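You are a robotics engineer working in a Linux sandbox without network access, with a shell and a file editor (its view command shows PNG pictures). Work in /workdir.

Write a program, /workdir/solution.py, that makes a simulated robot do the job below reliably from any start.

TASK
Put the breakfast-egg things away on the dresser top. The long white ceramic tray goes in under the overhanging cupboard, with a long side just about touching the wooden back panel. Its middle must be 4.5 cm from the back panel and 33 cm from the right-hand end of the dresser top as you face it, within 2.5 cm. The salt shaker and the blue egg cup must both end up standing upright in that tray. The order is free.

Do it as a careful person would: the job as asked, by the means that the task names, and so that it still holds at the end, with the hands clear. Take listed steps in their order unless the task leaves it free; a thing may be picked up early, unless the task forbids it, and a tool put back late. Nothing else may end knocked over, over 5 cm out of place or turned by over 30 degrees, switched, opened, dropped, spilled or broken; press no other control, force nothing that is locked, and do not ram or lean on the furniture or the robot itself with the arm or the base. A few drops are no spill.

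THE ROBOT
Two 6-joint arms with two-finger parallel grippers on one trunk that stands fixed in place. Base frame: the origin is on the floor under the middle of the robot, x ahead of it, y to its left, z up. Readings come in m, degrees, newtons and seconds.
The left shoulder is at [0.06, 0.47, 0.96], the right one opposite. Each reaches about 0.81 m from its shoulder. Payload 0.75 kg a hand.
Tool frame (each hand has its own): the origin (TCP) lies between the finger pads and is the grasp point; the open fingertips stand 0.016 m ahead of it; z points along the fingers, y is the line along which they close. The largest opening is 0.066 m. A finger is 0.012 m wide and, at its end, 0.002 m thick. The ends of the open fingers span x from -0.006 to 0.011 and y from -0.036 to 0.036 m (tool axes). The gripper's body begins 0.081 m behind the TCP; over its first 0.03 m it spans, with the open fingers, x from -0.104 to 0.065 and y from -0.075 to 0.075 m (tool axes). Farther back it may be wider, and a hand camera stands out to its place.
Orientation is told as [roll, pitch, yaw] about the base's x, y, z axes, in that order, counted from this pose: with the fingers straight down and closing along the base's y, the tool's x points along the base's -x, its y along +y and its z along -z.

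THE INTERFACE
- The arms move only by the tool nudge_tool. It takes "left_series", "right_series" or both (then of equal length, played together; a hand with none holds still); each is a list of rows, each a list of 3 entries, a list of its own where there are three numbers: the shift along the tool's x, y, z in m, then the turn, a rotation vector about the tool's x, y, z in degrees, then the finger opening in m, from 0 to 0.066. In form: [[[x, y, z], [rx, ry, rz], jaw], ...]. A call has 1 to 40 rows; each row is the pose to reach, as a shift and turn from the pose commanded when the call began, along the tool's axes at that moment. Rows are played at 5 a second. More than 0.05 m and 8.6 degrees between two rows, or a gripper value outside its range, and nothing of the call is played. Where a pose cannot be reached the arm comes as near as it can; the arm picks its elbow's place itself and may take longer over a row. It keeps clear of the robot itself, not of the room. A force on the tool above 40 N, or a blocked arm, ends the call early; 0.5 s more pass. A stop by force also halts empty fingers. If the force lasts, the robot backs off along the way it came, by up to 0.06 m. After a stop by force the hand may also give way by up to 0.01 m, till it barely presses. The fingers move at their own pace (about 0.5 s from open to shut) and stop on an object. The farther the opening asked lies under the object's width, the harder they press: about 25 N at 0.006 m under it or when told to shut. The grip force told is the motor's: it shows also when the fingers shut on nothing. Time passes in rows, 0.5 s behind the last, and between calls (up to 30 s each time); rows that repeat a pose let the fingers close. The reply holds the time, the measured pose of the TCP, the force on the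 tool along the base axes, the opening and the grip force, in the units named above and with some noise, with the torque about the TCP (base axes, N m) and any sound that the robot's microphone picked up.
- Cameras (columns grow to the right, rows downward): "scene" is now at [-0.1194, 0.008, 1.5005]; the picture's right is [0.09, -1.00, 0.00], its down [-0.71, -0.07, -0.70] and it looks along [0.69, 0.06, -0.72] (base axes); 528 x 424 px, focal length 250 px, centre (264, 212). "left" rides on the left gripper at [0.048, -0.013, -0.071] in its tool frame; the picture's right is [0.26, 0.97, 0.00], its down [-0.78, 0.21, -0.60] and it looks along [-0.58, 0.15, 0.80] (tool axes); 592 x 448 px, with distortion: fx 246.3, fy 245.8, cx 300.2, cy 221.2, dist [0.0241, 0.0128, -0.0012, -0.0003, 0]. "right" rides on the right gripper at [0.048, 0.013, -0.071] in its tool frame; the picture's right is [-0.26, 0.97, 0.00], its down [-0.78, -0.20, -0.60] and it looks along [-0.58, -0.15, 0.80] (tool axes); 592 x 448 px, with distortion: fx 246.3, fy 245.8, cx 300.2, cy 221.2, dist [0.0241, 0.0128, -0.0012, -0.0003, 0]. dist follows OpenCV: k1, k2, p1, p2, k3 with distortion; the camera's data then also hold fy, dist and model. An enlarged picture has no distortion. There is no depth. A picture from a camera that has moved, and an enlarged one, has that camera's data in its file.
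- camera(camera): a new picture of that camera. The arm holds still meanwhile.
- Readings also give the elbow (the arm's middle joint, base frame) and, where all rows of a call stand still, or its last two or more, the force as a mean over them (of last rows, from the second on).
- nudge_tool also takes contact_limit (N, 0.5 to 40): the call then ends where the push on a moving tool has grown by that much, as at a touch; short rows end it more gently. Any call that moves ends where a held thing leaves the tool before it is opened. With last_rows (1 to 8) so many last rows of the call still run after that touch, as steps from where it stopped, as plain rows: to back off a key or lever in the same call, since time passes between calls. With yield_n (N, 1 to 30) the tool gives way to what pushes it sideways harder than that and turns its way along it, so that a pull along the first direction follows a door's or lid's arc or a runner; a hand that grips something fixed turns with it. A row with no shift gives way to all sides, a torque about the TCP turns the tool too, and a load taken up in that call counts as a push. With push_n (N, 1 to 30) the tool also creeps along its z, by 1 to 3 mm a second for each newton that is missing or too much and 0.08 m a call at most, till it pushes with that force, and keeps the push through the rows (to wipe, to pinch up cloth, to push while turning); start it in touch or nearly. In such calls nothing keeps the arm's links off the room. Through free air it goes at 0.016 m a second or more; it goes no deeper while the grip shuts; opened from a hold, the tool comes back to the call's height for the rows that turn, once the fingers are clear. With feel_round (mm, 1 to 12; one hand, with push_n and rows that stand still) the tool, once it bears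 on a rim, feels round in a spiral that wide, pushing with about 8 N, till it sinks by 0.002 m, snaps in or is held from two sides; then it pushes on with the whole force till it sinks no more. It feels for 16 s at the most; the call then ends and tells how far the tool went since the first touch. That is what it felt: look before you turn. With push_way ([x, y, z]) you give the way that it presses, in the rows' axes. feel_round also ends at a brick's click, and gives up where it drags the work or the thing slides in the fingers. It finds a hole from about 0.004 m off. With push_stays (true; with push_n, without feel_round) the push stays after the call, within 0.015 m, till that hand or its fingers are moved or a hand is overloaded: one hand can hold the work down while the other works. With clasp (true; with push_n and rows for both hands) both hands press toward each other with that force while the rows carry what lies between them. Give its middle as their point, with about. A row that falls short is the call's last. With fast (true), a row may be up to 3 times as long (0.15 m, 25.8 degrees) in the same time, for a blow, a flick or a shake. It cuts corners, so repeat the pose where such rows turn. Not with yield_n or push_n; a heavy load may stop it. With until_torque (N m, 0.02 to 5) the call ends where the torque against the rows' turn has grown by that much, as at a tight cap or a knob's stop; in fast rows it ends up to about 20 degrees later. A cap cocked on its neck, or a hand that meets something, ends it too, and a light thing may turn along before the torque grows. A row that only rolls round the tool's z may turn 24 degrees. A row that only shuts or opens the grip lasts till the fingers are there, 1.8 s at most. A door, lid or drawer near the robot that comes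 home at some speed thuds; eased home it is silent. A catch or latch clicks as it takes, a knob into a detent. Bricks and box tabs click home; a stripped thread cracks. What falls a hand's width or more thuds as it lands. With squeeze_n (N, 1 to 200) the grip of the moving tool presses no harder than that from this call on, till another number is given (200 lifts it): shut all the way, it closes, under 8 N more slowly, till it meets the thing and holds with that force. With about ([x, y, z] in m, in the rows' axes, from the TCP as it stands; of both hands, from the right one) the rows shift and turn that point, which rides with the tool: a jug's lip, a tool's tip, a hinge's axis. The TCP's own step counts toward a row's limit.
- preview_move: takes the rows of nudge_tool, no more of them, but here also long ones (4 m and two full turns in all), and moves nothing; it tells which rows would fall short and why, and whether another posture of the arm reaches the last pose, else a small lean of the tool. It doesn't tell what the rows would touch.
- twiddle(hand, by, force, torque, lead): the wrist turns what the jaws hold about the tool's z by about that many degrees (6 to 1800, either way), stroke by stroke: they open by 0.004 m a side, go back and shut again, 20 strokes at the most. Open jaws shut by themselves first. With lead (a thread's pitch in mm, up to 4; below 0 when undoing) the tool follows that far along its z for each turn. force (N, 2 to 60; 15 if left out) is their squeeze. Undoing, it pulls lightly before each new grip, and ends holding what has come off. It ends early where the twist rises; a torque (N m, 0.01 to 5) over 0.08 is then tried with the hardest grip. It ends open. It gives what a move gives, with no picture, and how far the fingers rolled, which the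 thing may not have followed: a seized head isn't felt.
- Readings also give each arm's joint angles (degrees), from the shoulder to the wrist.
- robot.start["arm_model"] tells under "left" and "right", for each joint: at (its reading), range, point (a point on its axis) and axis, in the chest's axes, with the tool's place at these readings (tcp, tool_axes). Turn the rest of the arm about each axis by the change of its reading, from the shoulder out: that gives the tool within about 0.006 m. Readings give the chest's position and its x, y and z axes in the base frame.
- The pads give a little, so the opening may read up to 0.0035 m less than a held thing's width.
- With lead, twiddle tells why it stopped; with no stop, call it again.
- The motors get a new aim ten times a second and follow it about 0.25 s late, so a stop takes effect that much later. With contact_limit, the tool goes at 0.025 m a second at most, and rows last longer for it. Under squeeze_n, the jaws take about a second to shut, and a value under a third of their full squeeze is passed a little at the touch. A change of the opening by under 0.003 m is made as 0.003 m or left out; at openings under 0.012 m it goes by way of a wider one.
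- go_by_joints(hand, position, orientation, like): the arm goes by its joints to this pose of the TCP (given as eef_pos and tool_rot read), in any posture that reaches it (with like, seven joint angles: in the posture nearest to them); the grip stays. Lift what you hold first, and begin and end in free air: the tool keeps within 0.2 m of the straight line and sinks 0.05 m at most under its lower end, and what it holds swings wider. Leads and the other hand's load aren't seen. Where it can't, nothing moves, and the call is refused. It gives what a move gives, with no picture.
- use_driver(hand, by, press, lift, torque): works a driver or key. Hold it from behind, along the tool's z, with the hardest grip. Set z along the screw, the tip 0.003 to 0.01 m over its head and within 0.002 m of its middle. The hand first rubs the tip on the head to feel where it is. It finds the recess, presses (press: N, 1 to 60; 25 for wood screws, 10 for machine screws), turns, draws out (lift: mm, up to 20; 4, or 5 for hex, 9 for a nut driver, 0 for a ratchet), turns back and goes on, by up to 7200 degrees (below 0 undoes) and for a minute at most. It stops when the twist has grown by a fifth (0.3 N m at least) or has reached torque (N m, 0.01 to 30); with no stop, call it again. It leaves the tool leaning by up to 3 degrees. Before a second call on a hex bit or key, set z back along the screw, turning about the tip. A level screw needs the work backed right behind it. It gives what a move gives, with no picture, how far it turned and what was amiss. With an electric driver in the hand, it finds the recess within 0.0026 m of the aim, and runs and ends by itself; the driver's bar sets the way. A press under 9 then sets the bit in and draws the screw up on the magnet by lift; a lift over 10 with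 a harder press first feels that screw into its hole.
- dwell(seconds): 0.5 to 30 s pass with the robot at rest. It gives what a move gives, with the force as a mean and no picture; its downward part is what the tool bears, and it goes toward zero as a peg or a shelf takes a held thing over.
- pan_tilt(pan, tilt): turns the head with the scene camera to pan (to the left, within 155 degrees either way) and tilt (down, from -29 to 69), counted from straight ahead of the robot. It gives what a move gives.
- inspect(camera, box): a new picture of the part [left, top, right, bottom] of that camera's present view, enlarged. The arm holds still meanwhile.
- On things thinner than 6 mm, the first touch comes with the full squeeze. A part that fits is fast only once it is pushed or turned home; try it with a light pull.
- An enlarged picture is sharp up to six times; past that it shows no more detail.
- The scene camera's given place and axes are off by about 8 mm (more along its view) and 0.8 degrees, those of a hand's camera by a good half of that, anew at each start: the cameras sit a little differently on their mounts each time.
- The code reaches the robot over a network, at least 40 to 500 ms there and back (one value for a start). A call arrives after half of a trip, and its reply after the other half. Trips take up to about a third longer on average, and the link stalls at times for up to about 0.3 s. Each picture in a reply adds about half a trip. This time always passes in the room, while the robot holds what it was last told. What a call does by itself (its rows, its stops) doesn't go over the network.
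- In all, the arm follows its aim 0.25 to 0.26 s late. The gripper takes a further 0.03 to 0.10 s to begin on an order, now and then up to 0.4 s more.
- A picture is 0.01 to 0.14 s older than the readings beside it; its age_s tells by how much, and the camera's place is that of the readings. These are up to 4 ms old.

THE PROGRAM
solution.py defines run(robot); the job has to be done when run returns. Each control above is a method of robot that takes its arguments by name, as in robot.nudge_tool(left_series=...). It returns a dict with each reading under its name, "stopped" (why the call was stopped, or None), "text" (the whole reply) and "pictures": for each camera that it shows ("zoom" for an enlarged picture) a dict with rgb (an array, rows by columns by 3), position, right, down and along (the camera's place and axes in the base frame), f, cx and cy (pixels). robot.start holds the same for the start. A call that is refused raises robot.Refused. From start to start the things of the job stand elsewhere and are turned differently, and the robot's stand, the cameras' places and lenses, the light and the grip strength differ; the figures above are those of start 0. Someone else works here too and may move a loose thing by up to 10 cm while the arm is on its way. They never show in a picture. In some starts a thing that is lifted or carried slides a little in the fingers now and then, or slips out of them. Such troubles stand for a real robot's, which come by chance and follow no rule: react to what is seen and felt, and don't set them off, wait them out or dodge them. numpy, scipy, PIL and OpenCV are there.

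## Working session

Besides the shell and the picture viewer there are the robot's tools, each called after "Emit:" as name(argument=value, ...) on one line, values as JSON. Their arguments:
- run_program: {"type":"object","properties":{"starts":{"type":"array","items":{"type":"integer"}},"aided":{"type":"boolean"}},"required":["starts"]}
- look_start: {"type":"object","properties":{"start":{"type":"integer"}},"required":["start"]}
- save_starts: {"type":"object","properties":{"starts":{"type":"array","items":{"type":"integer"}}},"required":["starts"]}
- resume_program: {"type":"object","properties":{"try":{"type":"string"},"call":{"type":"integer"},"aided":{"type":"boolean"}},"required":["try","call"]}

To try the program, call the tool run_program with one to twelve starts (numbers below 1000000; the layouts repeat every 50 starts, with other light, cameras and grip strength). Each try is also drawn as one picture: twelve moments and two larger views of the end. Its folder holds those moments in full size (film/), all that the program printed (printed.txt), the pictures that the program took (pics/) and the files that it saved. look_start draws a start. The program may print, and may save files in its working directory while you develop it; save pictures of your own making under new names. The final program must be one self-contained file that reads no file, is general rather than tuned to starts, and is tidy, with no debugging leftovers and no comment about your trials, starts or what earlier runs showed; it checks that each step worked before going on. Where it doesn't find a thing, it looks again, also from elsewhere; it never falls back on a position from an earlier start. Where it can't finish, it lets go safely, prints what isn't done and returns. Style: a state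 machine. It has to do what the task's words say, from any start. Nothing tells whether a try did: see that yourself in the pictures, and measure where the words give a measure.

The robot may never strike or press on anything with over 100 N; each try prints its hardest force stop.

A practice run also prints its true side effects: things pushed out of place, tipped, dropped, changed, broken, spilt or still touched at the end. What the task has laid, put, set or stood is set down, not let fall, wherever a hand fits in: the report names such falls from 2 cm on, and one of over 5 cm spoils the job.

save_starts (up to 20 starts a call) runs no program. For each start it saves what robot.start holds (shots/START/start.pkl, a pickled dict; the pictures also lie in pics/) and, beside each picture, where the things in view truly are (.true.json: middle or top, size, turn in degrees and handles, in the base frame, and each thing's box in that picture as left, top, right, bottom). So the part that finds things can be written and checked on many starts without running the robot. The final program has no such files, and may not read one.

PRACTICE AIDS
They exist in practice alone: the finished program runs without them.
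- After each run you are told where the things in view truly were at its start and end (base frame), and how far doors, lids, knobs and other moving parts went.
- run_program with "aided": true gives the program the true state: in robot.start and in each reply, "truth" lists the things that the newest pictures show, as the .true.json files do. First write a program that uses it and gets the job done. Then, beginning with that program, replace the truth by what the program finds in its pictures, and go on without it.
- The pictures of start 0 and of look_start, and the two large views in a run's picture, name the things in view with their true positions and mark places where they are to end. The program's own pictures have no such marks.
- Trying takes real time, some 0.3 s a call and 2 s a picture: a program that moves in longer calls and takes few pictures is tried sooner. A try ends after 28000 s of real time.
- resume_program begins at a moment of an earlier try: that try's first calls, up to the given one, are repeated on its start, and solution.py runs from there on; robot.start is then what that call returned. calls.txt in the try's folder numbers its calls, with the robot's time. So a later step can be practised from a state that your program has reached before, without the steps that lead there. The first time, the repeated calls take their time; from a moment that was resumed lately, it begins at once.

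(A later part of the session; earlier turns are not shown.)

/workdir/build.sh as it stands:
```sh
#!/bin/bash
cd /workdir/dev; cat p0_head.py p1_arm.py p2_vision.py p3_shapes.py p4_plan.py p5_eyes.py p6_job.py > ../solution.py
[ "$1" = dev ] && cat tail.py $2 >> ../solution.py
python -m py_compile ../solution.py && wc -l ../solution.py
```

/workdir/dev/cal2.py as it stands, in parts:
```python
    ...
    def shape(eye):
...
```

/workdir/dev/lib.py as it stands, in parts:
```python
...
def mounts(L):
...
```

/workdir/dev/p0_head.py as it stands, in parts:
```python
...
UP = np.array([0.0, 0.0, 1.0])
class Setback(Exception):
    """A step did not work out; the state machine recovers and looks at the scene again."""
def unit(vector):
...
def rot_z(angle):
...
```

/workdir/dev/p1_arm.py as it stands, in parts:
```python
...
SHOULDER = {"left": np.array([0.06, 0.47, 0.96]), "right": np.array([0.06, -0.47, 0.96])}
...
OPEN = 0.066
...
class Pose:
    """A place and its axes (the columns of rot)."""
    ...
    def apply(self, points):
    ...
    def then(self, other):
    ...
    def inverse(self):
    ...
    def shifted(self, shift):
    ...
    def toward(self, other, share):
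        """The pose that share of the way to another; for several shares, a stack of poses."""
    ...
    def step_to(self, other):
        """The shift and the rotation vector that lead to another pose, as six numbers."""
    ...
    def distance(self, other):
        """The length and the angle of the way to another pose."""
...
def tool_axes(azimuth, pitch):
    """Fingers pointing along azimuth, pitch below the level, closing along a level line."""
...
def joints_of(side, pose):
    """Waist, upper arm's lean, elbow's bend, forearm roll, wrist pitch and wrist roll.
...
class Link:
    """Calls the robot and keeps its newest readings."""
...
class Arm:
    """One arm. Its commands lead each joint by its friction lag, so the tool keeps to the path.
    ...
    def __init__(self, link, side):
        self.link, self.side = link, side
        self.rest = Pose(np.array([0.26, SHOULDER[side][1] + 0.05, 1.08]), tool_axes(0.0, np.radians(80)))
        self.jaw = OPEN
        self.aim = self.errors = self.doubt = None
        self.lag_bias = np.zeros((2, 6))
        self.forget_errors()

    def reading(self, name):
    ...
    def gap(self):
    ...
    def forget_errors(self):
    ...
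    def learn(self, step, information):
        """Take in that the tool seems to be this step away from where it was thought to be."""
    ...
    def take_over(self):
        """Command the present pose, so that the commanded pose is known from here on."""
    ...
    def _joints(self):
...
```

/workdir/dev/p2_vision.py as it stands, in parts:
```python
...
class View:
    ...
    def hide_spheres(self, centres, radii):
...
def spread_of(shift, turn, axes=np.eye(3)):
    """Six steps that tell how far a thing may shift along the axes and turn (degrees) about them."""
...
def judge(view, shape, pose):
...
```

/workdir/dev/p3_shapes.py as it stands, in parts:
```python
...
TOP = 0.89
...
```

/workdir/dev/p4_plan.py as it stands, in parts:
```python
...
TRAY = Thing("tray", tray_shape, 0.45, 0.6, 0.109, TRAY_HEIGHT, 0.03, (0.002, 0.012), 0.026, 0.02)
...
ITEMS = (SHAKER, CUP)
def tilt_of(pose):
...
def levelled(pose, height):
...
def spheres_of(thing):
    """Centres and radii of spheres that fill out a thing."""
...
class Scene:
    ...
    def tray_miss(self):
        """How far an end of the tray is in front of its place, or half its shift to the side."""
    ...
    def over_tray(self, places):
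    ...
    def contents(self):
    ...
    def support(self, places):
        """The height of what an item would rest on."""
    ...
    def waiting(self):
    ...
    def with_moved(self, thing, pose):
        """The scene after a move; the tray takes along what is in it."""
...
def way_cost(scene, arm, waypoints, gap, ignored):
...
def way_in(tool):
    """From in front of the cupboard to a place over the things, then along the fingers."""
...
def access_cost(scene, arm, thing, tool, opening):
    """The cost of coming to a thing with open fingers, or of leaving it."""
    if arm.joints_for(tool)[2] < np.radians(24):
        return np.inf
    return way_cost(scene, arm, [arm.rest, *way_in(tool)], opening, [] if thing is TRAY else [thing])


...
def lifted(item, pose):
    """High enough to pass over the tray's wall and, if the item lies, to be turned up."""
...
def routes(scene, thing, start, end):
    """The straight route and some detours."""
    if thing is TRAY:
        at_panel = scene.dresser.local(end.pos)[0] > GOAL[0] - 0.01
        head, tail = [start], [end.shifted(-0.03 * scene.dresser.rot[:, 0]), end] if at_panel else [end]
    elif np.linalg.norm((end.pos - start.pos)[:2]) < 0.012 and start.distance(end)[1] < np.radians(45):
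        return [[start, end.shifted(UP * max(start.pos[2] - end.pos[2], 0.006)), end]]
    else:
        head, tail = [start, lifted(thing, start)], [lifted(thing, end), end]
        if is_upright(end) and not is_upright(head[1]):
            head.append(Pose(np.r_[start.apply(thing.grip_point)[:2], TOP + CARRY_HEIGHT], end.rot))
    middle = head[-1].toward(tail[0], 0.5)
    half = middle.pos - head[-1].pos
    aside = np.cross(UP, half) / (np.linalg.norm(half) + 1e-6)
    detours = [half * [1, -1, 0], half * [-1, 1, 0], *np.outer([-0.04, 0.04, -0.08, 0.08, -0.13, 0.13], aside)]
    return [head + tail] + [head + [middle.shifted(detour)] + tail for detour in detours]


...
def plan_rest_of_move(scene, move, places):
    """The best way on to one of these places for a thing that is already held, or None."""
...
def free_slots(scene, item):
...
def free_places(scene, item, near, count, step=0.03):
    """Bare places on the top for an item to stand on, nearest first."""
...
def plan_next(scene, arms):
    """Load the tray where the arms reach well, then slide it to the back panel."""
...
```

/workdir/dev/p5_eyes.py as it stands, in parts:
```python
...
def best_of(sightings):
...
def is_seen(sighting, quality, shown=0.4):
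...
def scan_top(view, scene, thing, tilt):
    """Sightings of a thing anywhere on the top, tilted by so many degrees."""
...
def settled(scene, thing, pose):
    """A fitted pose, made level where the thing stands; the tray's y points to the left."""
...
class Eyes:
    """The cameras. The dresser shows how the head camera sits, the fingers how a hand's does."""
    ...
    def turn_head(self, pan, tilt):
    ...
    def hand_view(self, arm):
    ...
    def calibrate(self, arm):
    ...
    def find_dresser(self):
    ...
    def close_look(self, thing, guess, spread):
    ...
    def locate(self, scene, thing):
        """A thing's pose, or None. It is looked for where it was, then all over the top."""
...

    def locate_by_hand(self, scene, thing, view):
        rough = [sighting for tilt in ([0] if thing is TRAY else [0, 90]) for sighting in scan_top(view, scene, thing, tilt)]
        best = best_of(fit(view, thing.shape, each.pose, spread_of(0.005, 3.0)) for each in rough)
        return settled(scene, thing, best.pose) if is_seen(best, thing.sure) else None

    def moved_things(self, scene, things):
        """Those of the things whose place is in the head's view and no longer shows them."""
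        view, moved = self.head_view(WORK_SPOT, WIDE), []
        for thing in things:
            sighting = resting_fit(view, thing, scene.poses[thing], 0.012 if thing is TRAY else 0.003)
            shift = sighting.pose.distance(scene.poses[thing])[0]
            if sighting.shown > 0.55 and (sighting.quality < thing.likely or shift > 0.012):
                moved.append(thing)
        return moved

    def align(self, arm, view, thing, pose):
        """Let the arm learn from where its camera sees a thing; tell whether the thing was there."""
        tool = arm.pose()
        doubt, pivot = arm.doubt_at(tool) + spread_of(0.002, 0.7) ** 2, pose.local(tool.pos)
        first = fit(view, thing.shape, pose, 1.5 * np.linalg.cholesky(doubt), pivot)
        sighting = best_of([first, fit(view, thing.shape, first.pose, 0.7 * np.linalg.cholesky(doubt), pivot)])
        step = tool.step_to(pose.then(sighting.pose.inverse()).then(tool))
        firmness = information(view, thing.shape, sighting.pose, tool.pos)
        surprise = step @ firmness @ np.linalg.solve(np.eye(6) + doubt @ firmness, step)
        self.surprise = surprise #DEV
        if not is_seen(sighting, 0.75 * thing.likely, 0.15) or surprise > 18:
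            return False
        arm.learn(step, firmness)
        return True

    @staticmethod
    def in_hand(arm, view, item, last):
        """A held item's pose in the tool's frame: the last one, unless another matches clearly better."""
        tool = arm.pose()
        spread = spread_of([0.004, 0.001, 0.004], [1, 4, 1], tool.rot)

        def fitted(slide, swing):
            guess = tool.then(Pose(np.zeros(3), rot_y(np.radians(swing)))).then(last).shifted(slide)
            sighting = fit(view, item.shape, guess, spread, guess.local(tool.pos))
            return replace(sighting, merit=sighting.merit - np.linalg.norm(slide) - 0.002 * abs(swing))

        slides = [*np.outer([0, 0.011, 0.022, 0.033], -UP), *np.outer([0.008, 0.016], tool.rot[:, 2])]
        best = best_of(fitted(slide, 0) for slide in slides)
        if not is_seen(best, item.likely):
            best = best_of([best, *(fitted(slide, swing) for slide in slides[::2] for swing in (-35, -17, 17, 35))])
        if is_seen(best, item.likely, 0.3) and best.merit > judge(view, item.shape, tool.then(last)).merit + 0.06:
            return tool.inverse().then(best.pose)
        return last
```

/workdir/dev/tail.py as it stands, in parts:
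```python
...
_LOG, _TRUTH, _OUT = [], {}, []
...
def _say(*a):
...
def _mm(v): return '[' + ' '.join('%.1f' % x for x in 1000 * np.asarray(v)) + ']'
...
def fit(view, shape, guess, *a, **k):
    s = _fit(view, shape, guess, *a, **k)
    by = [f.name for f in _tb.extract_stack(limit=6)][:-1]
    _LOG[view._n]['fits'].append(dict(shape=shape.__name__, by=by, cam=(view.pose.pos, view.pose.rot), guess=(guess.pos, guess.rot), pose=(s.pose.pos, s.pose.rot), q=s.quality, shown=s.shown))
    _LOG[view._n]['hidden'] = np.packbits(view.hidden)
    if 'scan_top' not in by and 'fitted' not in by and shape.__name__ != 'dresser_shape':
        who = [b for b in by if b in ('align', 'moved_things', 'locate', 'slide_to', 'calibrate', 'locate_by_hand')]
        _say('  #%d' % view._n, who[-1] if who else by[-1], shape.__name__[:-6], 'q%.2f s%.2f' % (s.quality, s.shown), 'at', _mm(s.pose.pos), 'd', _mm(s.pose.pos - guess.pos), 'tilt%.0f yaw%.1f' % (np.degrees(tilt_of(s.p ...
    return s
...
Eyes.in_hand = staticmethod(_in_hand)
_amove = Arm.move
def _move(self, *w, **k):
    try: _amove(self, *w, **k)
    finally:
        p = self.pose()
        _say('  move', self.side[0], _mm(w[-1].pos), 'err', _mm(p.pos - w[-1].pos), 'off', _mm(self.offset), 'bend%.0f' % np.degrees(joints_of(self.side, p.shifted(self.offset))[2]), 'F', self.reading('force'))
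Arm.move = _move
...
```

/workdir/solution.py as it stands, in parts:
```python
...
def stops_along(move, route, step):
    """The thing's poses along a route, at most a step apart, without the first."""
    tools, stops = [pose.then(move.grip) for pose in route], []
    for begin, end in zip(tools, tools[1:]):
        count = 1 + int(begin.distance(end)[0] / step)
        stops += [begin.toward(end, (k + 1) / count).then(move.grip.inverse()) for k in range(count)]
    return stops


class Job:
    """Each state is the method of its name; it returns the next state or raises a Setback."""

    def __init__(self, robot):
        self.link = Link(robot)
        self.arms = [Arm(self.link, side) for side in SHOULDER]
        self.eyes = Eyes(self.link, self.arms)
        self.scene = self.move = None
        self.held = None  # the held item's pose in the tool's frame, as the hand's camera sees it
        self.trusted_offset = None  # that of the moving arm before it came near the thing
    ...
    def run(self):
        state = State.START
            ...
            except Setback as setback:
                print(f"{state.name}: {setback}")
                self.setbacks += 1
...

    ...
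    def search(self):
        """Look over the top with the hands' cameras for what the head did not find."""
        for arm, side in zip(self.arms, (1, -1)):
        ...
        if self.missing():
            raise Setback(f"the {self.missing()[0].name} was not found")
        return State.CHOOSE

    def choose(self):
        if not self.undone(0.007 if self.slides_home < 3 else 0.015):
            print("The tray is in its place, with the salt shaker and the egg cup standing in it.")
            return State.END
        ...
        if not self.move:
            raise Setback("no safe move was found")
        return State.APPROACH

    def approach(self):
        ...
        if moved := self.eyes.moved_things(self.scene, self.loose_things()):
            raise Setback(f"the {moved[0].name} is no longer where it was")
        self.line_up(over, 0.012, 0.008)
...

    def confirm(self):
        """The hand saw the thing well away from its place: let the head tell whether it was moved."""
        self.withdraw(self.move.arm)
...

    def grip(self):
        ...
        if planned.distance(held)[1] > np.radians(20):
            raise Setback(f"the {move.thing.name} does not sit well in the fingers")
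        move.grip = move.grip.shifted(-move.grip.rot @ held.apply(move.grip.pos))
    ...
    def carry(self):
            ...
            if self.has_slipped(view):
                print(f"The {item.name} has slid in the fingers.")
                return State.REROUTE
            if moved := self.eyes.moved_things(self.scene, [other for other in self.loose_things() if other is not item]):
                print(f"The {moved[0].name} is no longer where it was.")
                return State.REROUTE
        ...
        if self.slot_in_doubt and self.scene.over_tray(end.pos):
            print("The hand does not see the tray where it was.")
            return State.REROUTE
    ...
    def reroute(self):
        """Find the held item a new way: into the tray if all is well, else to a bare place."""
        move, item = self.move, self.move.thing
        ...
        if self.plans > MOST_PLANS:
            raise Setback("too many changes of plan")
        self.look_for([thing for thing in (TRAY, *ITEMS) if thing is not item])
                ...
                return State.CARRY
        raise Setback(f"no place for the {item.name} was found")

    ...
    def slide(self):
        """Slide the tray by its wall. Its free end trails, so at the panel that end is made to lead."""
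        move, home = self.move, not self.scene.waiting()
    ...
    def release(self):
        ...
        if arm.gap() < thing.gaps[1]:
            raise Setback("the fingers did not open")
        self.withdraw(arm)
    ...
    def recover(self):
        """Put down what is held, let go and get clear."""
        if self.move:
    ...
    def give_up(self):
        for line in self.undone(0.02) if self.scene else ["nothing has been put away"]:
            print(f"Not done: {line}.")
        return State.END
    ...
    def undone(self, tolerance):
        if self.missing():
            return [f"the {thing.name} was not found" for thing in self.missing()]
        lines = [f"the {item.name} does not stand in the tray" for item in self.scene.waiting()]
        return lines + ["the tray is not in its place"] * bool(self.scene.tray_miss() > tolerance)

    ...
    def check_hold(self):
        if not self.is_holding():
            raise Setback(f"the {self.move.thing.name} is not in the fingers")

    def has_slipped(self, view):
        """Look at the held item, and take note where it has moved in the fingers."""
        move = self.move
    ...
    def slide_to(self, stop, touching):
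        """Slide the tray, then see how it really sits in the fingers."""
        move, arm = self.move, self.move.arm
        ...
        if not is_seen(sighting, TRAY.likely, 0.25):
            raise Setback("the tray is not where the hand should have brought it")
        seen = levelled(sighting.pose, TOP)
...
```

```bash
cd /workdir; python - <<'E'
p='/workdir/dev/p4_plan.py'; s=open(p).read()
s=s.replace('''        head, tail = [start, lifted(thing, start)], [lifted(thing, end), end]
''','''        lean = 0.01 * unit((end.pos - start.pos) * [1, 1, 0] + 1e-6)
        head, tail = [start, lifted(thing, start).shifted(lean)], [lifted(thing, end), end]
''')
s=s.replace('''    return way_cost(scene, arm, [arm.rest, *way_in(tool)], opening, [] if thing is TRAY else [thing])''','''    failures = sum((tool.distance(failed) < [0.02, 0.17]).all() for failed in arm.failed_poses)
    return 3 * failures + way_cost(scene, arm, [arm.rest, *way_in(tool)], opening, [] if thing is TRAY else [thing])''')
open(p,'w').write(s)
p='/workdir/dev/p1_arm.py'; s=open(p).read()
s=s.replace('''        self.lag_bias = np.zeros((2, 6))
        self.forget''','''        self.lag_bias = np.zeros((2, 6))
        self.failed_poses = []  # where taking a thing did not work
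        self.forget''')
open(p,'w').write(s)
p='/workdir/dev/p5_eyes.py'; s=open(p).read()
s=s.replace('''        arm.learn(step, firmness)
''','''        arm.learn(step, firmness)
        view.pose = arm.pose().then(self.mounts[arm.side])
''')
open(p,'w').write(s)
E
cat > dev/p6_job.py <<'E'


# ---------------------------------------------------------------------------------------------
# The job, as a state machine
# ---------------------------------------------------------------------------------------------

FREE_SPEED, CARRY_SPEED, SLOW_SPEED = 0.2, 0.08, 0.05
HEAD_AIMS = ((4, 38), (-10, 42), (16, 36))  # pan and tilt; each fresh start brings the next
LOOKOUTS = ((0.33, 0), (0.2, 35))  # a searching hand's distance from the middle, and its turn inward
MOST_SETBACKS, MOST_PLANS = 12, 24


class State(Enum):
    START = auto()
    SURVEY = auto()
    SEARCH = auto()
    CHOOSE = auto()
    APPROACH = auto()
    CONFIRM = auto()
    GRIP = auto()
    CARRY = auto()
    REROUTE = auto()
    SET_DOWN = auto()
    SLIDE = auto()
    RELEASE = auto()
    RECOVER = auto()
    REPORT = auto()
    END = auto()


def stops_along(move, route, step):
    """The thing's poses along a route, at most a step apart, without the first."""
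    tools, stops = [pose.then(move.grip) for pose in route], []
    for begin, end in zip(tools, tools[1:]):
        count = 1 + int(begin.distance(end)[0] / step)
        stops += [begin.toward(end, (k + 1) / count).then(move.grip.inverse()) for k in range(count)]
    return stops


class Job:
    """Each state is the method of its name; it returns the next state or raises a Setback."""

    def __init__(self, robot):
        self.link = Link(robot)
        self.arms = [Arm(self.link, side) for side in SHOULDER]
        self.eyes = Eyes(self.link, self.arms)
        self.head_aims = itertools.cycle(HEAD_AIMS)
        self.scene = self.move = None
        self.held = None  # the held item's pose in the tool's frame, as the hand's camera sees it
        self.setbacks = []  # the states in which they came
        self.plans = self.slides_home = self.missed_slots = 0

    def run(self):
        state = State.START
        while state is not State.END:
            try:
                state = getattr(self, state.name.lower())()
            except Setback as setback:
                print(f"{state.name}: {setback}")
                self.setbacks.append(state)
                state = State.RECOVER if len(self.setbacks) < MOST_SETBACKS + 4 else State.REPORT

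    def start(self):
        for arm in self.arms:
            arm.forget_errors()
            arm.take_over()
            arm.move(arm.rest, speed=FREE_SPEED)
            self.eyes.calibrate(arm)
        self.eyes.turn_head(*next(self.head_aims))
        self.scene = self.eyes.find_dresser()
        return State.SURVEY

    def survey(self):
        self.look_for([TRAY, *ITEMS])
        return State.SEARCH if self.missing() else State.CHOOSE

    def search(self):
        """Look over the top with the hands' cameras for what the head did not find."""
        for arm, side in zip(self.arms, (1, -1)):
            for y, turn in LOOKOUTS:
                if self.missing():
                    axes = tool_axes(*np.radians([-side * turn, 70]))
                    arm.move(Pose(np.array([0.42, side * y, 1.1]), axes), speed=FREE_SPEED)
                    self.eyes.search_by_hand(self.scene, arm, self.missing())
            arm.move(arm.rest, speed=FREE_SPEED)
        if self.missing():
            raise Setback(f"the {self.missing()[0].name} was not found")
        return State.CHOOSE

    def choose(self):
        self.plans += 1
        if not self.undone(0.007 if self.slides_home < 2 else 0.015) or self.plans > MOST_PLANS:
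            return State.REPORT
        self.move = plan_next(self.scene, self.arms)
        if not self.move:
            raise Setback("no safe move was found")
        return State.APPROACH

    def approach(self):
        move, arm = self.move, self.move.arm
        gate, over, tool = way_in(move.tools()[0])
        arm.jaw = move.thing.take_opening
        arm.move(gate, over, speed=FREE_SPEED)
        self.sight_target()
        if moved := self.eyes.moved_things(self.scene, self.loose_things()):
            raise Setback(f"the {moved[0].name} is no longer where it was")
        if arm.pose().distance(over)[0] > 0.03:
            return State.CONFIRM
        self.line_up(over, 0.008)
        for pose, tolerance in ((tool.shifted(-0.055 * tool.rot[:, 2]), 0.005), (tool, 0.003)):
            arm.move(pose, speed=SLOW_SPEED, within=tolerance)
            self.sight_target()
            self.line_up(pose, tolerance)
        return State.GRIP

    def confirm(self):
        """The hand saw the thing well away from its place: let the head tell whether it was moved."""
        self.withdraw(self.move.arm)
        if self.eyes.moved_things(self.scene, [self.move.thing]):
            raise Setback(f"the {self.move.thing.name} is no longer where it was")
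        self.move = None
        return State.SURVEY

    def grip(self):
        move, arm = self.move, self.move.arm
        arm.grip(move.thing.gaps[1])
        arm.grip(0.0)
        self.check_hold()
        if move.thing is TRAY:
            return State.SLIDE
        planned = move.grip.inverse()
        held = self.eyes.in_hand(arm, self.eyes.hand_view(arm), move.thing, planned)
        if planned.distance(held)[1] > np.radians(20):
            raise Setback(f"the {move.thing.name} does not sit well in the fingers")
        move.grip = move.grip.shifted(move.grip.rot @ (planned.apply(move.grip.pos) - held.apply(move.grip.pos)))
        self.held, self.missed_slots = held, 0
        return State.CARRY

    def carry(self):
        move, arm, item = self.move, self.move.arm, self.move.thing
        end, slot_seen = move.route[-1], True
        for stop in stops_along(move, move.route[:-1], 0.08):
            arm.move(stop.then(move.grip), speed=CARRY_SPEED)
            self.check_hold()
            view = self.eyes.hand_view(arm)
            if self.has_slipped(view):
                print(f"The {item.name} has slid in the fingers.")
                return State.REROUTE
            if moved := self.eyes.moved_things(self.scene, [other for other in self.loose_things() if other is not item]):
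                print(f"The {moved[0].name} is no longer where it was.")
                self.look_for(moved)
                return State.REROUTE
            if self.scene.over_tray(end.pos) and np.linalg.norm(end.pos - stop.pos) < 0.11:
                self.hide_items(view)
                if judge(view, TRAY.shape, self.scene.poses[TRAY]).shown > 0.22:
                    slot_seen = self.eyes.align(arm, view, TRAY, self.scene.poses[TRAY])
        if not slot_seen:
            return self.miss_slot("The hand does not see the tray where it was.")
        arm.move(move.route[-2].then(move.grip), speed=SLOW_SPEED, within=0.003)
        return State.SET_DOWN

    def reroute(self):
        """Find the held item a new way: into the tray if all is well, else to a bare place."""
        move, item = self.move, self.move.thing
        self.plans += 1
        if self.plans > MOST_PLANS:
            raise Setback("too many changes of plan")
        here = move.arm.pose().pos
        choices = [free_places(self.scene, item, self.scene.poses[item].pos, 10)]
        if not self.missing():
            firm = np.linalg.norm(move.grip.pos - item.grip_point) < 0.016
            slots = [slot for slot in free_slots(self.scene, item) if firm or np.linalg.norm(slot.pos - here) < 0.12]
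            choices = [slots * (self.missed_slots < 2), free_places(self.scene, item, here, 3), *choices]
        for places in [*choices, move.route[-1:]]:
            if rest := plan_rest_of_move(self.scene, move, places):
                self.move = rest
                return State.CARRY
        raise Setback(f"no place for the {item.name} was found")

    def set_down(self):
        move, arm, end = self.move, self.move.arm, self.move.route[-1]
        self.lower_to(end)
        self.check_hold()
        self.has_slipped(self.eyes.hand_view(arm))
        reached = end.inverse().then(self.held_pose())
        if self.held_pose().pos[2] > end.pos[2] + 0.009 or tilt_of(reached) > np.radians(9):
            arm.move(lifted(move.thing, end).then(move.grip), speed=SLOW_SPEED)
            return self.miss_slot(f"The {move.thing.name} did not come to rest as it should.")
        self.scene, self.held = self.scene.with_moved(move.thing, end), None
        return State.RELEASE

    def slide(self):
        """Slide the tray by its wall. Its free end trails, so at the panel that end is made to lead."""
        move, goal = self.move, self.scene.goal()
        home = move.route[-1].distance(goal)[0] < 0.001
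        for stop in stops_along(move, move.route[:-1] if home else move.route, 0.1):
            self.slide_to(stop, touching=False)
        self.slides_home += home
        for _ in range(3 if home else 0):
            lead = Pose(np.array([0.001, 0, 0]), rot_z(np.radians(1.0) * np.sign(move.grip.pos[1])))
            self.slide_to(goal.then(lead), touching=True)
            if self.scene.tray_miss() < 0.004:
                break
        return State.RELEASE

    def release(self):
        arm, thing = self.move.arm, self.move.thing
        arm.grip(thing.leave_opening)
        if arm.gap() < thing.gaps[1]:
            raise Setback("the fingers did not open")
        self.withdraw(arm)
        self.move = None
        return State.SURVEY

    def recover(self):
        """Put down what is held, let go and get clear."""
        failed, move = self.setbacks[-1], self.move
        if self.held and self.is_holding():
            if failed in (State.CARRY, State.SET_DOWN) and len(self.setbacks) < MOST_SETBACKS:
                return State.REROUTE
            pose = self.held_pose()
            height = self.scene.support(pose.pos) + move.thing.radius * np.sin(tilt_of(pose))
            self.lower_to(Pose(np.r_[pose.pos[:2], min(height, pose.pos[2])], pose.rot))
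        if move:
            move.arm.grip(max(move.arm.jaw, move.thing.leave_opening))
        self.move = self.held = None
        for arm in self.arms:
            self.withdraw(arm)
        if failed in (State.APPROACH, State.CONFIRM, State.GRIP):
            move.arm.failed_poses.append(move.tools()[0])
            move.arm.forget_errors()
        if len(self.setbacks) >= MOST_SETBACKS:
            return State.REPORT
        return State.SURVEY if self.scene and len(self.setbacks) % 3 else State.START

    def report(self):
        undone = self.undone(0.02) if self.scene else ["nothing has been put away"]
        for line in undone:
            print(f"Not done: {line}.")
        if not undone:
            print("The tray is in its place, with the salt shaker and the egg cup standing in it.")
        return State.END

    # What the states share

    def missing(self):
        return [thing for thing in (TRAY, *ITEMS) if thing not in self.scene.poses]

    def loose_things(self):
        return [thing for thing in self.scene.poses if thing not in self.scene.contents()]

    def undone(self, tolerance):
        if self.missing():
            return [f"the {thing.name} was not found" for thing in self.missing()]
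        lines = [f"the {item.name} does not stand in the tray" for item in self.scene.waiting()]
        return lines + ["the tray is not in its place"] * bool(self.scene.tray_miss() > tolerance)

    def look_for(self, things):
        for thing in things:
            if pose := self.eyes.locate(self.scene, thing):
                self.scene = self.scene.with_moved(thing, pose)
            else:
                self.scene.poses.pop(thing, None)

    def sight_target(self):
        arm, thing = self.move.arm, self.move.thing
        view = self.eyes.hand_view(arm)
        if thing is TRAY:
            self.hide_items(view)
        if not self.eyes.align(arm, view, thing, self.scene.poses[thing]):
            raise Setback(f"the hand does not see the {thing.name} where it was")

    def line_up(self, tool, tolerance):
        """Correct the tool and look again till it is at this pose."""
        for _ in range(2):
            if (self.move.arm.pose().distance(tool) > [tolerance, 8 * tolerance]).any():
                self.move.arm.move(tool, speed=SLOW_SPEED, within=tolerance)
                self.sight_target()

    def hide_items(self, view):
        """Hide the items in the tray and the one in the hand, which cover some of the tray's outline."""
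        poses = {item: self.scene.poses[item] for item in self.scene.contents()}
        if self.held:
            poses[self.move.thing] = self.move.arm.pose().then(self.held)
        for item, pose in poses.items():
            centres, radii = spheres_of(item)
            view.hide_spheres(pose.apply(centres), radii + 0.004)

    def is_holding(self):
        least, most = self.move.thing.gaps
        return self.move.arm.jaw == 0 and least < self.move.arm.gap() < most

    def check_hold(self):
        if not self.is_holding():
            raise Setback(f"the {self.move.thing.name} is not in the fingers")

    def held_pose(self):
        return self.move.arm.pose().then(self.move.grip.inverse())

    def has_slipped(self, view):
        """Look at the held item, and take note where it has moved in the fingers."""
        move = self.move
        held = self.eyes.in_hand(move.arm, view, move.thing, self.held)
        shift = np.linalg.norm(held.apply(move.thing.grip_point) - self.held.apply(move.thing.grip_point))
        if shift < 0.004 and self.held.distance(held)[1] < np.radians(7):
            return False
        move.grip, self.held = move.grip.then(self.held).then(held.inverse()), held
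        return True

    def miss_slot(self, reason):
        print(reason)
        self.missed_slots += 1
        self.look_for([TRAY])
        return State.REROUTE

    def lower_to(self, pose):
        self.move.arm.move(pose.then(self.move.grip).shifted(-0.003 * UP), speed=0.04, touching=True)

    def slide_to(self, stop, touching):
        """Slide the tray, then see how it really sits in the fingers."""
        move = self.move
        move.arm.move(stop.then(move.grip), speed=SLOW_SPEED, touching=touching)
        believed = levelled(self.held_pose(), TOP)
        self.scene = self.scene.with_moved(TRAY, believed)
        self.check_hold()
        sighting = self.eyes.close_look(TRAY, believed, 0.008)
        if not is_seen(sighting, TRAY.likely, 0.25):
            raise Setback("the tray is not where the hand should have brought it")
        seen = levelled(sighting.pose, TOP)
        self.scene = self.scene.with_moved(TRAY, seen)
        move.grip = seen.inverse().then(believed).then(move.grip)

    @staticmethod
    def withdraw(arm):
        if arm.pose().distance(arm.rest)[0] > 0.05:
            gate, over, _ = way_in(arm.pose())
            arm.move(over, speed=CARRY_SPEED)
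            arm.jaw = OPEN
            arm.move(gate, arm.rest, speed=FREE_SPEED)


def run(robot):
    Job(robot).run()
E
python - <<'E'
p='/workdir/dev/p5_eyes.py'; s=open(p).read()
a=s.index('    def locate_by_hand'); b=s.index('    def moved_things')
s=s[:a]+'''    def search_by_hand(self, scene, arm, things):
        """Enter in the scene those of the things that this hand's camera sees."""
        view = self.hand_view(arm)
        for thing, pose in scene.poses.items():
            self.align(arm, view, thing, pose)
        for thing in things:
            tilts = [0] if thing is TRAY else [0, 90]
            rough = [sighting for tilt in tilts for sighting in scan_top(view, scene, thing, tilt)]
            best = best_of(fit(view, thing.shape, each.pose, spread_of(0.005, 3.0)) for each in rough)
            if is_seen(best, thing.sure):
                scene.poses[thing] = settled(scene, thing, best.pose)

'''+s[b:]
open(p,'w').write(s)
p='/workdir/dev/tail.py'; s=open(p).read()
s=s.replace("'off', _mm(self.offset), 'bend%.0f' % np.degrees(joints_of(self.side, p.shifted(self.offset))[2])","'rot%.1f' % np.degrees(p.distance(w[-1])[1]), 'bend%.0f' % np.degrees(self._joints()[2])")
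s=s.replace("if 'scan_top' not in by and 'fitted' not in by and","if 'scan_top' not in by and 'fitted' not in by and 'align' not in by and").replace("'locate_by_hand'","'search_by_hand'")
s=s.replace("_amove = Arm.move","""_al = Eyes.align
def _align(self, arm, view, thing, pose):
    T = arm.pose(); ok = _al(self, arm, view, thing, pose); f = max(_LOG[view._n]['fits'][-2:], key=lambda f: f['q']); d = T.step_to(arm.pose())
    _say('  #%d' % view._n, 'align', thing.shape.__name__[:-6], 'q%.2f s%.2f chi%.1f' % (f['q'], f['shown'], self.surprise), _mm(d[:3]) + ' rot%.1f' % np.degrees(np.linalg.norm(d[3:])) if ok else 'REJECTED')
    return ok
Eyes.align = _align
_amove = Arm.move""")
open(p,'w').write(s)
E
./build.sh dev; cat > res.py <<'E'
import sys,glob,re
for d in sorted(glob.glob('/workdir/runs/%s*'%sys.argv[1]),key=lambda s:int(s.split('start')[-1])):
    try: T=open(d+'/dev.txt').read().split('\n')
    except FileNotFoundError: print(d,'no trace'); continue
    out=[]; X='\n'.join(T)
    for l in T:
        m=re.search(r'PLAN (\S+).*?/(\w) p(\d+)',l)
        if m: out.append('%s/%s%s'%(m.group(1)[:3],m.group(2),m.group(3)))
        for w in('CONFIRM','REROUTE','SEARCH','SETBACK','REJECTED'):
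            if w in l: out.append(w)
    q=lambda pat:min([float(x) for x in re.findall(pat+r' q(\S+)',X)],default=0)
    F=max(sum(float(x)**2 for x in m.split(','))**.5 for m in re.findall(r'F \[(.*)\]',X))
    end=re.findall(r'= (\w+).*?\[(\S+) (\S+) \S+\] tilt(\d+) yaw(\S+)',X)[-3:]; tr=[e for e in end if e[0]=='tray']
    rel=' '.join('%s(%.0f,%.0f)'%(e[0][:3],float(e[1])-float(tr[0][1]),float(e[2])-float(tr[0][2])) for e in end if e[0]!='tray') if tr else ''
    print(d.split('/')[-1][4:],' '.join(out),'| q t%.2f s%.2f c%.2f h%.2f cal%.2f chi%.0f F%.0f'%(q('align tray'),q('align shaker'),q('align cup'),q('in_hand'),q('calibrate <l'),max(map(float,re.findall(r'chi(\S+)',X)),default=0),F),'|',tr and 'tray(%s,%s,%s)'%(tr[0][1],tr[0][2],tr[0][4]),rel,T[-2].split()[0])
E
```

```text
1597 ../solution.py
```

Emit:
run_program(starts=[4,7,8,15,18,19])

```text
start 4: the program ran to its end; ended at 170 s after 106 calls; force stops 0; side effects: none; picture: runs/013_start4/film.png
truly, at the start (base frame, m): boiled potato dish middle [0.362, 0.025, 0.902], turned 0.0 degrees; dresser top top [0.536, 0.4, 0.89], turned -90.0 degrees; salt shaker middle [0.51, -0.035, 0.934], turned 90.0 degrees; egg cup middle [0.47, -0.116, 0.916], turned -11.0 degrees; right dresser drawer middle [0.476, 0.1, 0.774], slid to 0.0 (shut 0.0, open 0.272); wine glass middle [0.601, 0.133, 1.334], turned -103.0 degrees; wine glass middle [0.601, 0.242, 1.334], turned -104.0 degrees; wine glass middle [0.598, 0.032, 1.334], turned -77.0 degrees; tea caddy lid middle [0.609, 0.43, 0.995], turned to -0.0 degrees (shut 0.0, open 100.0); wine glass middle [0.602, -0.068, 1.334], turned -81.0 degrees; wine glass middle [0.598, 0.34, 1.334], turned -95.0 degrees; tea caddy middle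 [0.612, 0.43, 0.94], turned -90.0 degrees
truly, at the end (base frame, m): boiled potato dish middle [0.723, 0.108, 0.902], turned 1.0 degrees; dresser top top [0.536, 0.4, 0.89], turned -90.0 degrees; salt shaker middle [0.723, 0.053, 0.939], turned 85.0 degrees; egg cup middle [0.724, 0.134, 0.921], turned -7.0 degrees; pasta caddy lid middle [0.609, 0.58, 1.015], turned to -0.0 degrees (shut 0.0, open 100.0); tea caddy lid middle [0.609, 0.43, 0.995], turned to -0.0 degrees (shut 0.0, open 100.0); pasta caddy middle [0.612, 0.58, 0.95], turned -90.0 degrees; tea caddy middle [0.612, 0.43, 0.94], turned -90.0 degrees; green coffee cup middle [0.591, 0.56, 1.292], turned -91.0 degrees; left dresser drawer middle [0.476, 0.7, 0.774], slid to 0.0 (shut 0.0, open 0.272); sugar caddy lid middle [0.609, 0.73, 0.995], turned to -0.0 degrees (shut 0.0, open 100.0); sugar caddy middle [0.612, 0.73, 0.94], turned -90.0 degrees
truly, parts that move: right dresser drawer slides from 0 (shut) to 272 (open) mm: 0 at the start, 0 to 0 on the way, 0 at the end; tea caddy lid turns from 0 (shut) to 100 (open) degrees: -0 at the start, -0 to -0 on the way, -0 at the end; pasta caddy lid turns from 0 (shut) to 100 (open) degrees: -0 at the start, -0 to -0 on the way, -0 at the end; left dresser drawer slides from 0 (shut) to 272 (open) mm: 0 at the start, 0 to 0 on the way, 0 at the end; sugar caddy lid turns from 0 (shut) to 100 (open) degrees: -0 at the start, -0 to -0 on the way, -0 at the end
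The tray is in its place, with the salt shaker and the egg cup standing in it.

start 7: the program ran to its end; ended at 189 s after 125 calls; force stops 0; side effects: none; picture: runs/013_start7/film.png
truly, at the start (base frame, m): boiled potato dish middle [0.399, 0.194, 0.902], turned 0.0 degrees; dresser top top [0.536, 0.4, 0.89], turned -90.0 degrees; salt shaker middle [0.392, -0.083, 0.934], turned -73.0 degrees; egg cup middle [0.523, -0.089, 0.916], turned -100.0 degrees; wine glass middle [0.601, 0.132, 1.334], turned -103.0 degrees; wine glass middle [0.601, 0.242, 1.334], turned -104.0 degrees; right dresser drawer middle [0.476, 0.1, 0.774], slid to 0.0 (shut 0.0, open 0.272); wine glass middle [0.598, 0.032, 1.334], turned -77.0 degrees; wine glass middle [0.598, 0.34, 1.334], turned -95.0 degrees; wine glass middle [0.602, -0.068, 1.334], turned -81.0 degrees; tea caddy lid middle [0.647, 0.407, 0.995], turned to -0.0 degrees (shut 0.0, open 100.0)
truly, at the end (base frame, m): boiled potato dish middle [0.722, 0.105, 0.902], turned 1.0 degrees; dresser top top [0.536, 0.4, 0.89], turned -90.0 degrees; salt shaker middle [0.72, 0.129, 0.939], turned -49.0 degrees; egg cup middle [0.722, 0.051, 0.921], turned -76.0 degrees; pasta caddy lid middle [0.647, 0.557, 1.015], turned to -0.0 degrees (shut 0.0, open 100.0); green coffee cup middle [0.592, 0.56, 1.292], turned -91.0 degrees; tea caddy lid middle [0.647, 0.407, 0.995], turned to -0.0 degrees (shut 0.0, open 100.0); pasta caddy middle [0.65, 0.557, 0.95], turned -90.0 degrees; left dresser drawer middle [0.476, 0.7, 0.774], slid to 0.0 (shut 0.0, open 0.272); tea caddy middle [0.65, 0.407, 0.94], turned -90.0 degrees; sugar caddy lid middle [0.648, 0.707, 0.995], turned to -0.0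 degrees (shut 0.0, open 100.0)
truly, parts that move: right dresser drawer slides from 0 (shut) to 272 (open) mm: 0 at the start, 0 to 0 on the way, 0 at the end; tea caddy lid turns from 0 (shut) to 100 (open) degrees: -0 at the start, -0 to -0 on the way, -0 at the end; left dresser drawer slides from 0 (shut) to 272 (open) mm: 0 at the start, 0 to 0 on the way, 0 at the end; sugar caddy lid turns from 0 (shut) to 100 (open) degrees: -0 at the start, -0 to -0 on the way, -0 at the end; pasta caddy lid turns from 0 (shut) to 100 (open) degrees: -0 at the start, -0 to -0 on the way, -0 at the end
APPROACH: the hand does not see the egg cup where it was
The tray is in its place, with the salt shaker and the egg cup standing in it.

start 8: the program ran to its end; ended at 147 s after 113 calls; force stops 0; side effects: none; picture: runs/013_start8/film.png
truly, at the start (base frame, m): boiled potato dish middle [0.586, 0.192, 0.902], turned 0.0 degrees; dresser top top [0.536, 0.45, 0.89], turned -90.0 degrees; salt shaker middle [0.397, -0.108, 0.934], turned 120.0 degrees; egg cup middle [0.55, -0.033, 0.916], turned 24.0 degrees; right dresser drawer middle [0.476, 0.15, 0.774], slid to 0.0 (shut 0.0, open 0.272); wine glass middle [0.601, 0.183, 1.334], turned -103.0 degrees; wine glass middle [0.601, 0.292, 1.334], turned -104.0 degrees; wine glass middle [0.598, 0.082, 1.334], turned -77.0 degrees; wine glass middle [0.598, 0.39, 1.334], turned -95.0 degrees; wine glass middle [0.602, -0.018, 1.334], turned -81.0 degrees; tea caddy lid middle [0.647, 0.519, 0.995], turned to -0.0 degrees (shut 0.0, open 100.0); tea caddy middle [0.65, 0.519, 0.94], turned -90.0 degrees
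truly, at the end (base frame, m): boiled potato dish middle [0.723, 0.156, 0.902], turned 0.0 degrees; dresser top top [0.536, 0.45, 0.89], turned -90.0 degrees; salt shaker middle [0.721, 0.181, 0.939], turned 152.0 degrees; egg cup middle [0.725, 0.1, 0.921], turned 23.0 degrees; tea caddy lid middle [0.647, 0.519, 0.995], turned to -0.0 degrees (shut 0.0, open 100.0); green coffee cup middle [0.591, 0.61, 1.292], turned -91.0 degrees; tea caddy middle [0.65, 0.519, 0.94], turned -90.0 degrees; pasta caddy lid middle [0.647, 0.669, 1.015], turned to -0.0 degrees (shut 0.0, open 100.0); pasta caddy middle [0.65, 0.669, 0.95], turned -90.0 degrees; left dresser drawer middle [0.476, 0.75, 0.774], slid to 0.0 (shut 0.0, open 0.272); wine glass middle [0.598, 0.39, 1.334], turned -95.0 degrees
truly, parts that move: right dresser drawer slides from 0 (shut) to 272 (open) mm: 0 at the start, 0 to 0 on the way, 0 at the end; tea caddy lid turns from 0 (shut) to 100 (open) degrees: -0 at the start, -0 to -0 on the way, -0 at the end; pasta caddy lid turns from 0 (shut) to 100 (open) degrees: -0 at the start, -0 to -0 on the way, -0 at the end; left dresser drawer slides from 0 (shut) to 272 (open) mm: 0 at the start, 0 to 0 on the way, 0 at the end
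The salt shaker has slid in the fingers.
The tray is in its place, with the salt shaker and the egg cup standing in it.

start 15: the program ran to its end; ended at 269 s after 150 calls; force stops 1, the hardest at 40 N; side effects: none; picture: runs/013_start15/film.png
truly, at the start (base frame, m): boiled potato dish middle [0.61, 0.17, 0.902], turned 0.0 degrees; dresser top top [0.536, 0.45, 0.89], turned -90.0 degrees; salt shaker middle [0.461, -0.071, 0.934], turned 2.0 degrees; egg cup middle [0.575, -0.101, 0.916], turned 173.0 degrees; left dresser drawer middle [0.476, 0.75, 0.774], slid to 0.0 (shut 0.0, open 0.272); green coffee cup middle [0.591, 0.61, 1.292], turned -91.0 degrees; saucer middle [0.634, 0.749, 1.274], turned -93.0 degrees; saucer middle [0.634, 0.749, 1.281], turned -93.0 degrees; saucer middle [0.634, 0.749, 1.288], turned -93.0 degrees; saucer middle [0.634, 0.749, 1.295], turned -93.0 degrees; wine glass middle [0.602, -0.018, 1.334], turned -81.0 degrees; sugar caddy lid middle [0.689, 0.78, 0.995], turned to -0.0 degrees (shut 0.0, open 100.0); pasta caddy lid middle [0.689, 0.63, 1.015], turned to -0.0 degrees (shut 0.0, open 100.0); right dresser drawer middle [0.476, 0.15, 0.774], slid to 0.0 (shut 0.0, open 0.272); wine glass middle [0.598, 0.082, 1.334], turned -77.0 degrees; sugar caddy middle [0.692, 0.78, 0.94], turned -90.0 degrees
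truly, at the end (base frame, m): boiled potato dish middle [0.723, 0.158, 0.902], turned 0.0 degrees; dresser top top [0.536, 0.45, 0.89], turned -90.0 degrees; salt shaker middle [0.725, 0.184, 0.939], turned 44.0 degrees; egg cup middle [0.727, 0.102, 0.921], turned -153.0 degrees; green coffee cup middle [0.591, 0.61, 1.292], turned -91.0 degrees; tea caddy lid middle [0.689, 0.48, 0.995], turned to -0.0 degrees (shut 0.0, open 100.0); wine glass middle [0.598, 0.39, 1.334], turned -95.0 degrees; left dresser drawer middle [0.476, 0.75, 0.774], slid to 0.0 (shut 0.0, open 0.272)
truly, parts that move: left dresser drawer slides from 0 (shut) to 272 (open) mm: 0 at the start, 0 to 0 on the way, 0 at the end; sugar caddy lid turns from 0 (shut) to 100 (open) degrees: -0 at the start, -0 to -0 on the way, -0 at the end; pasta caddy lid turns from 0 (shut) to 100 (open) degrees: -0 at the start, -0 to -0 on the way, -0 at the end; right dresser drawer slides from 0 (shut) to 272 (open) mm: 0 at the start, 0 to 0 on the way, 0 at the end; tea caddy lid turns from 0 (shut) to 100 (open) degrees: -0 at the start, -0 to -0 on the way, -0 at the end
GRIP: the right arm was stopped in row 1 (right hand): the force on the tool passed its limit at 40 N (the readings are from after the stop); the commanded pose is now the measured one
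The tray is in its place, with the salt shaker and the egg cup standing in it.

start 18: the program ran to its end; ended at 166 s after 111 calls; force stops 0; side effects: none; picture: runs/013_start18/film.png
truly, at the start (base frame, m): boiled potato dish middle [0.45, 0.189, 0.902], turned 0.0 degrees; dresser top top [0.536, 0.4, 0.89], turned -90.0 degrees; salt shaker middle [0.455, -0.04, 0.934], turned -106.0 degrees; egg cup middle [0.377, -0.152, 0.916], turned 161.0 degrees; right dresser drawer middle [0.476, 0.1, 0.774], slid to 0.0 (shut 0.0, open 0.272); tea caddy lid middle [0.581, 0.43, 0.995], turned to -0.0 degrees (shut 0.0, open 100.0); wine glass middle [0.601, 0.133, 1.334], turned -103.0 degrees; wine glass middle [0.601, 0.242, 1.334], turned -104.0 degrees; wine glass middle [0.602, -0.068, 1.334], turned -81.0 degrees; wine glass middle [0.598, 0.032, 1.334], turned -77.0 degrees; tea caddy middle [0.584, 0.43, 0.94], turned -90.0 degrees; wine glass middle [0.598, 0.34, 1.334], turned -95.0 degrees
truly, at the end (base frame, m): boiled potato dish middle [0.722, 0.104, 0.902], turned 1.0 degrees; dresser top top [0.536, 0.4, 0.89], turned -90.0 degrees; salt shaker middle [0.722, 0.049, 0.939], turned -139.0 degrees; egg cup middle [0.725, 0.131, 0.921], turned -139.0 degrees; pasta caddy lid middle [0.581, 0.58, 1.015], turned to -0.0 degrees (shut 0.0, open 100.0); tea caddy lid middle [0.581, 0.43, 0.995], turned to -0.0 degrees (shut 0.0, open 100.0); pasta caddy middle [0.584, 0.58, 0.95], turned -90.0 degrees; tea caddy middle [0.584, 0.43, 0.94], turned -90.0 degrees; green coffee cup middle [0.591, 0.56, 1.292], turned -91.0 degrees; sugar caddy lid middle [0.581, 0.73, 0.995], turned to -0.0 degrees (shut 0.0, open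 100.0); left dresser drawer middle [0.476, 0.7, 0.774], slid to 0.0 (shut 0.0, open 0.272); sugar caddy middle [0.584, 0.73, 0.94], turned -90.0 degrees
truly, parts that move: right dresser drawer slides from 0 (shut) to 272 (open) mm: 0 at the start, 0 to 0 on the way, 0 at the end; tea caddy lid turns from 0 (shut) to 100 (open) degrees: -0 at the start, -0 to -0 on the way, -0 at the end; pasta caddy lid turns from 0 (shut) to 100 (open) degrees: -0 at the start, -0 to -0 on the way, -0 at the end; sugar caddy lid turns from 0 (shut) to 100 (open) degrees: -0 at the start, -0 to -0 on the way, -0 at the end; left dresser drawer slides from 0 (shut) to 272 (open) mm: 0 at the start, 0 to 0 on the way, 0 at the end
The tray is in its place, with the salt shaker and the egg cup standing in it.

start 19: the program ran to its end; ended at 239 s after 137 calls; force stops 0; side effects: none; picture: runs/013_start19/film.png
truly, at the start (base frame, m): boiled potato dish middle [0.579, 0.081, 0.902], turned 0.0 degrees; dresser top top [0.536, 0.4, 0.89], turned -90.0 degrees; salt shaker middle [0.51, -0.066, 0.934], turned -36.0 degrees; egg cup middle [0.565, -0.15, 0.916], turned 32.0 degrees; right dresser drawer middle [0.476, 0.1, 0.774], slid to 0.0 (shut 0.0, open 0.272); wine glass middle [0.601, 0.132, 1.334], turned -103.0 degrees; wine glass middle [0.602, -0.068, 1.334], turned -81.0 degrees; wine glass middle [0.598, 0.032, 1.334], turned -77.0 degrees; wine glass middle [0.601, 0.242, 1.334], turned -104.0 degrees
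truly, at the end (base frame, m): boiled potato dish middle [0.723, 0.109, 0.902], turned 0.0 degrees; dresser top top [0.536, 0.4, 0.89], turned -90.0 degrees; salt shaker middle [0.725, 0.133, 0.939], turned -36.0 degrees; egg cup middle [0.728, 0.06, 0.921], turned 76.0 degrees; green coffee cup middle [0.592, 0.56, 1.292], turned -91.0 degrees; left dresser drawer middle [0.476, 0.7, 0.774], slid to 0.0 (shut 0.0, open 0.272); pasta caddy lid middle [0.68, 0.58, 1.015], turned to -0.0 degrees (shut 0.0, open 100.0); tea caddy lid middle [0.68, 0.43, 0.995], turned to -0.0 degrees (shut 0.0, open 100.0); pasta caddy middle [0.683, 0.58, 0.95], turned -90.0 degrees
truly, parts that move: right dresser drawer slides from 0 (shut) to 272 (open) mm: 0 at the start, 0 to 0 on the way, 0 at the end; left dresser drawer slides from 0 (shut) to 272 (open) mm: 0 at the start, 0 to 0 on the way, 0 at the end; pasta caddy lid turns from 0 (shut) to 100 (open) degrees: -0 at the start, -0 to -0 on the way, -0 at the end; tea caddy lid turns from 0 (shut) to 100 (open) degrees: -0 at the start, -0 to -0 on the way, -0 at the end
APPROACH: the hand does not see the egg cup where it was
The tray is in its place, with the salt shaker and the egg cup standing in it.
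```

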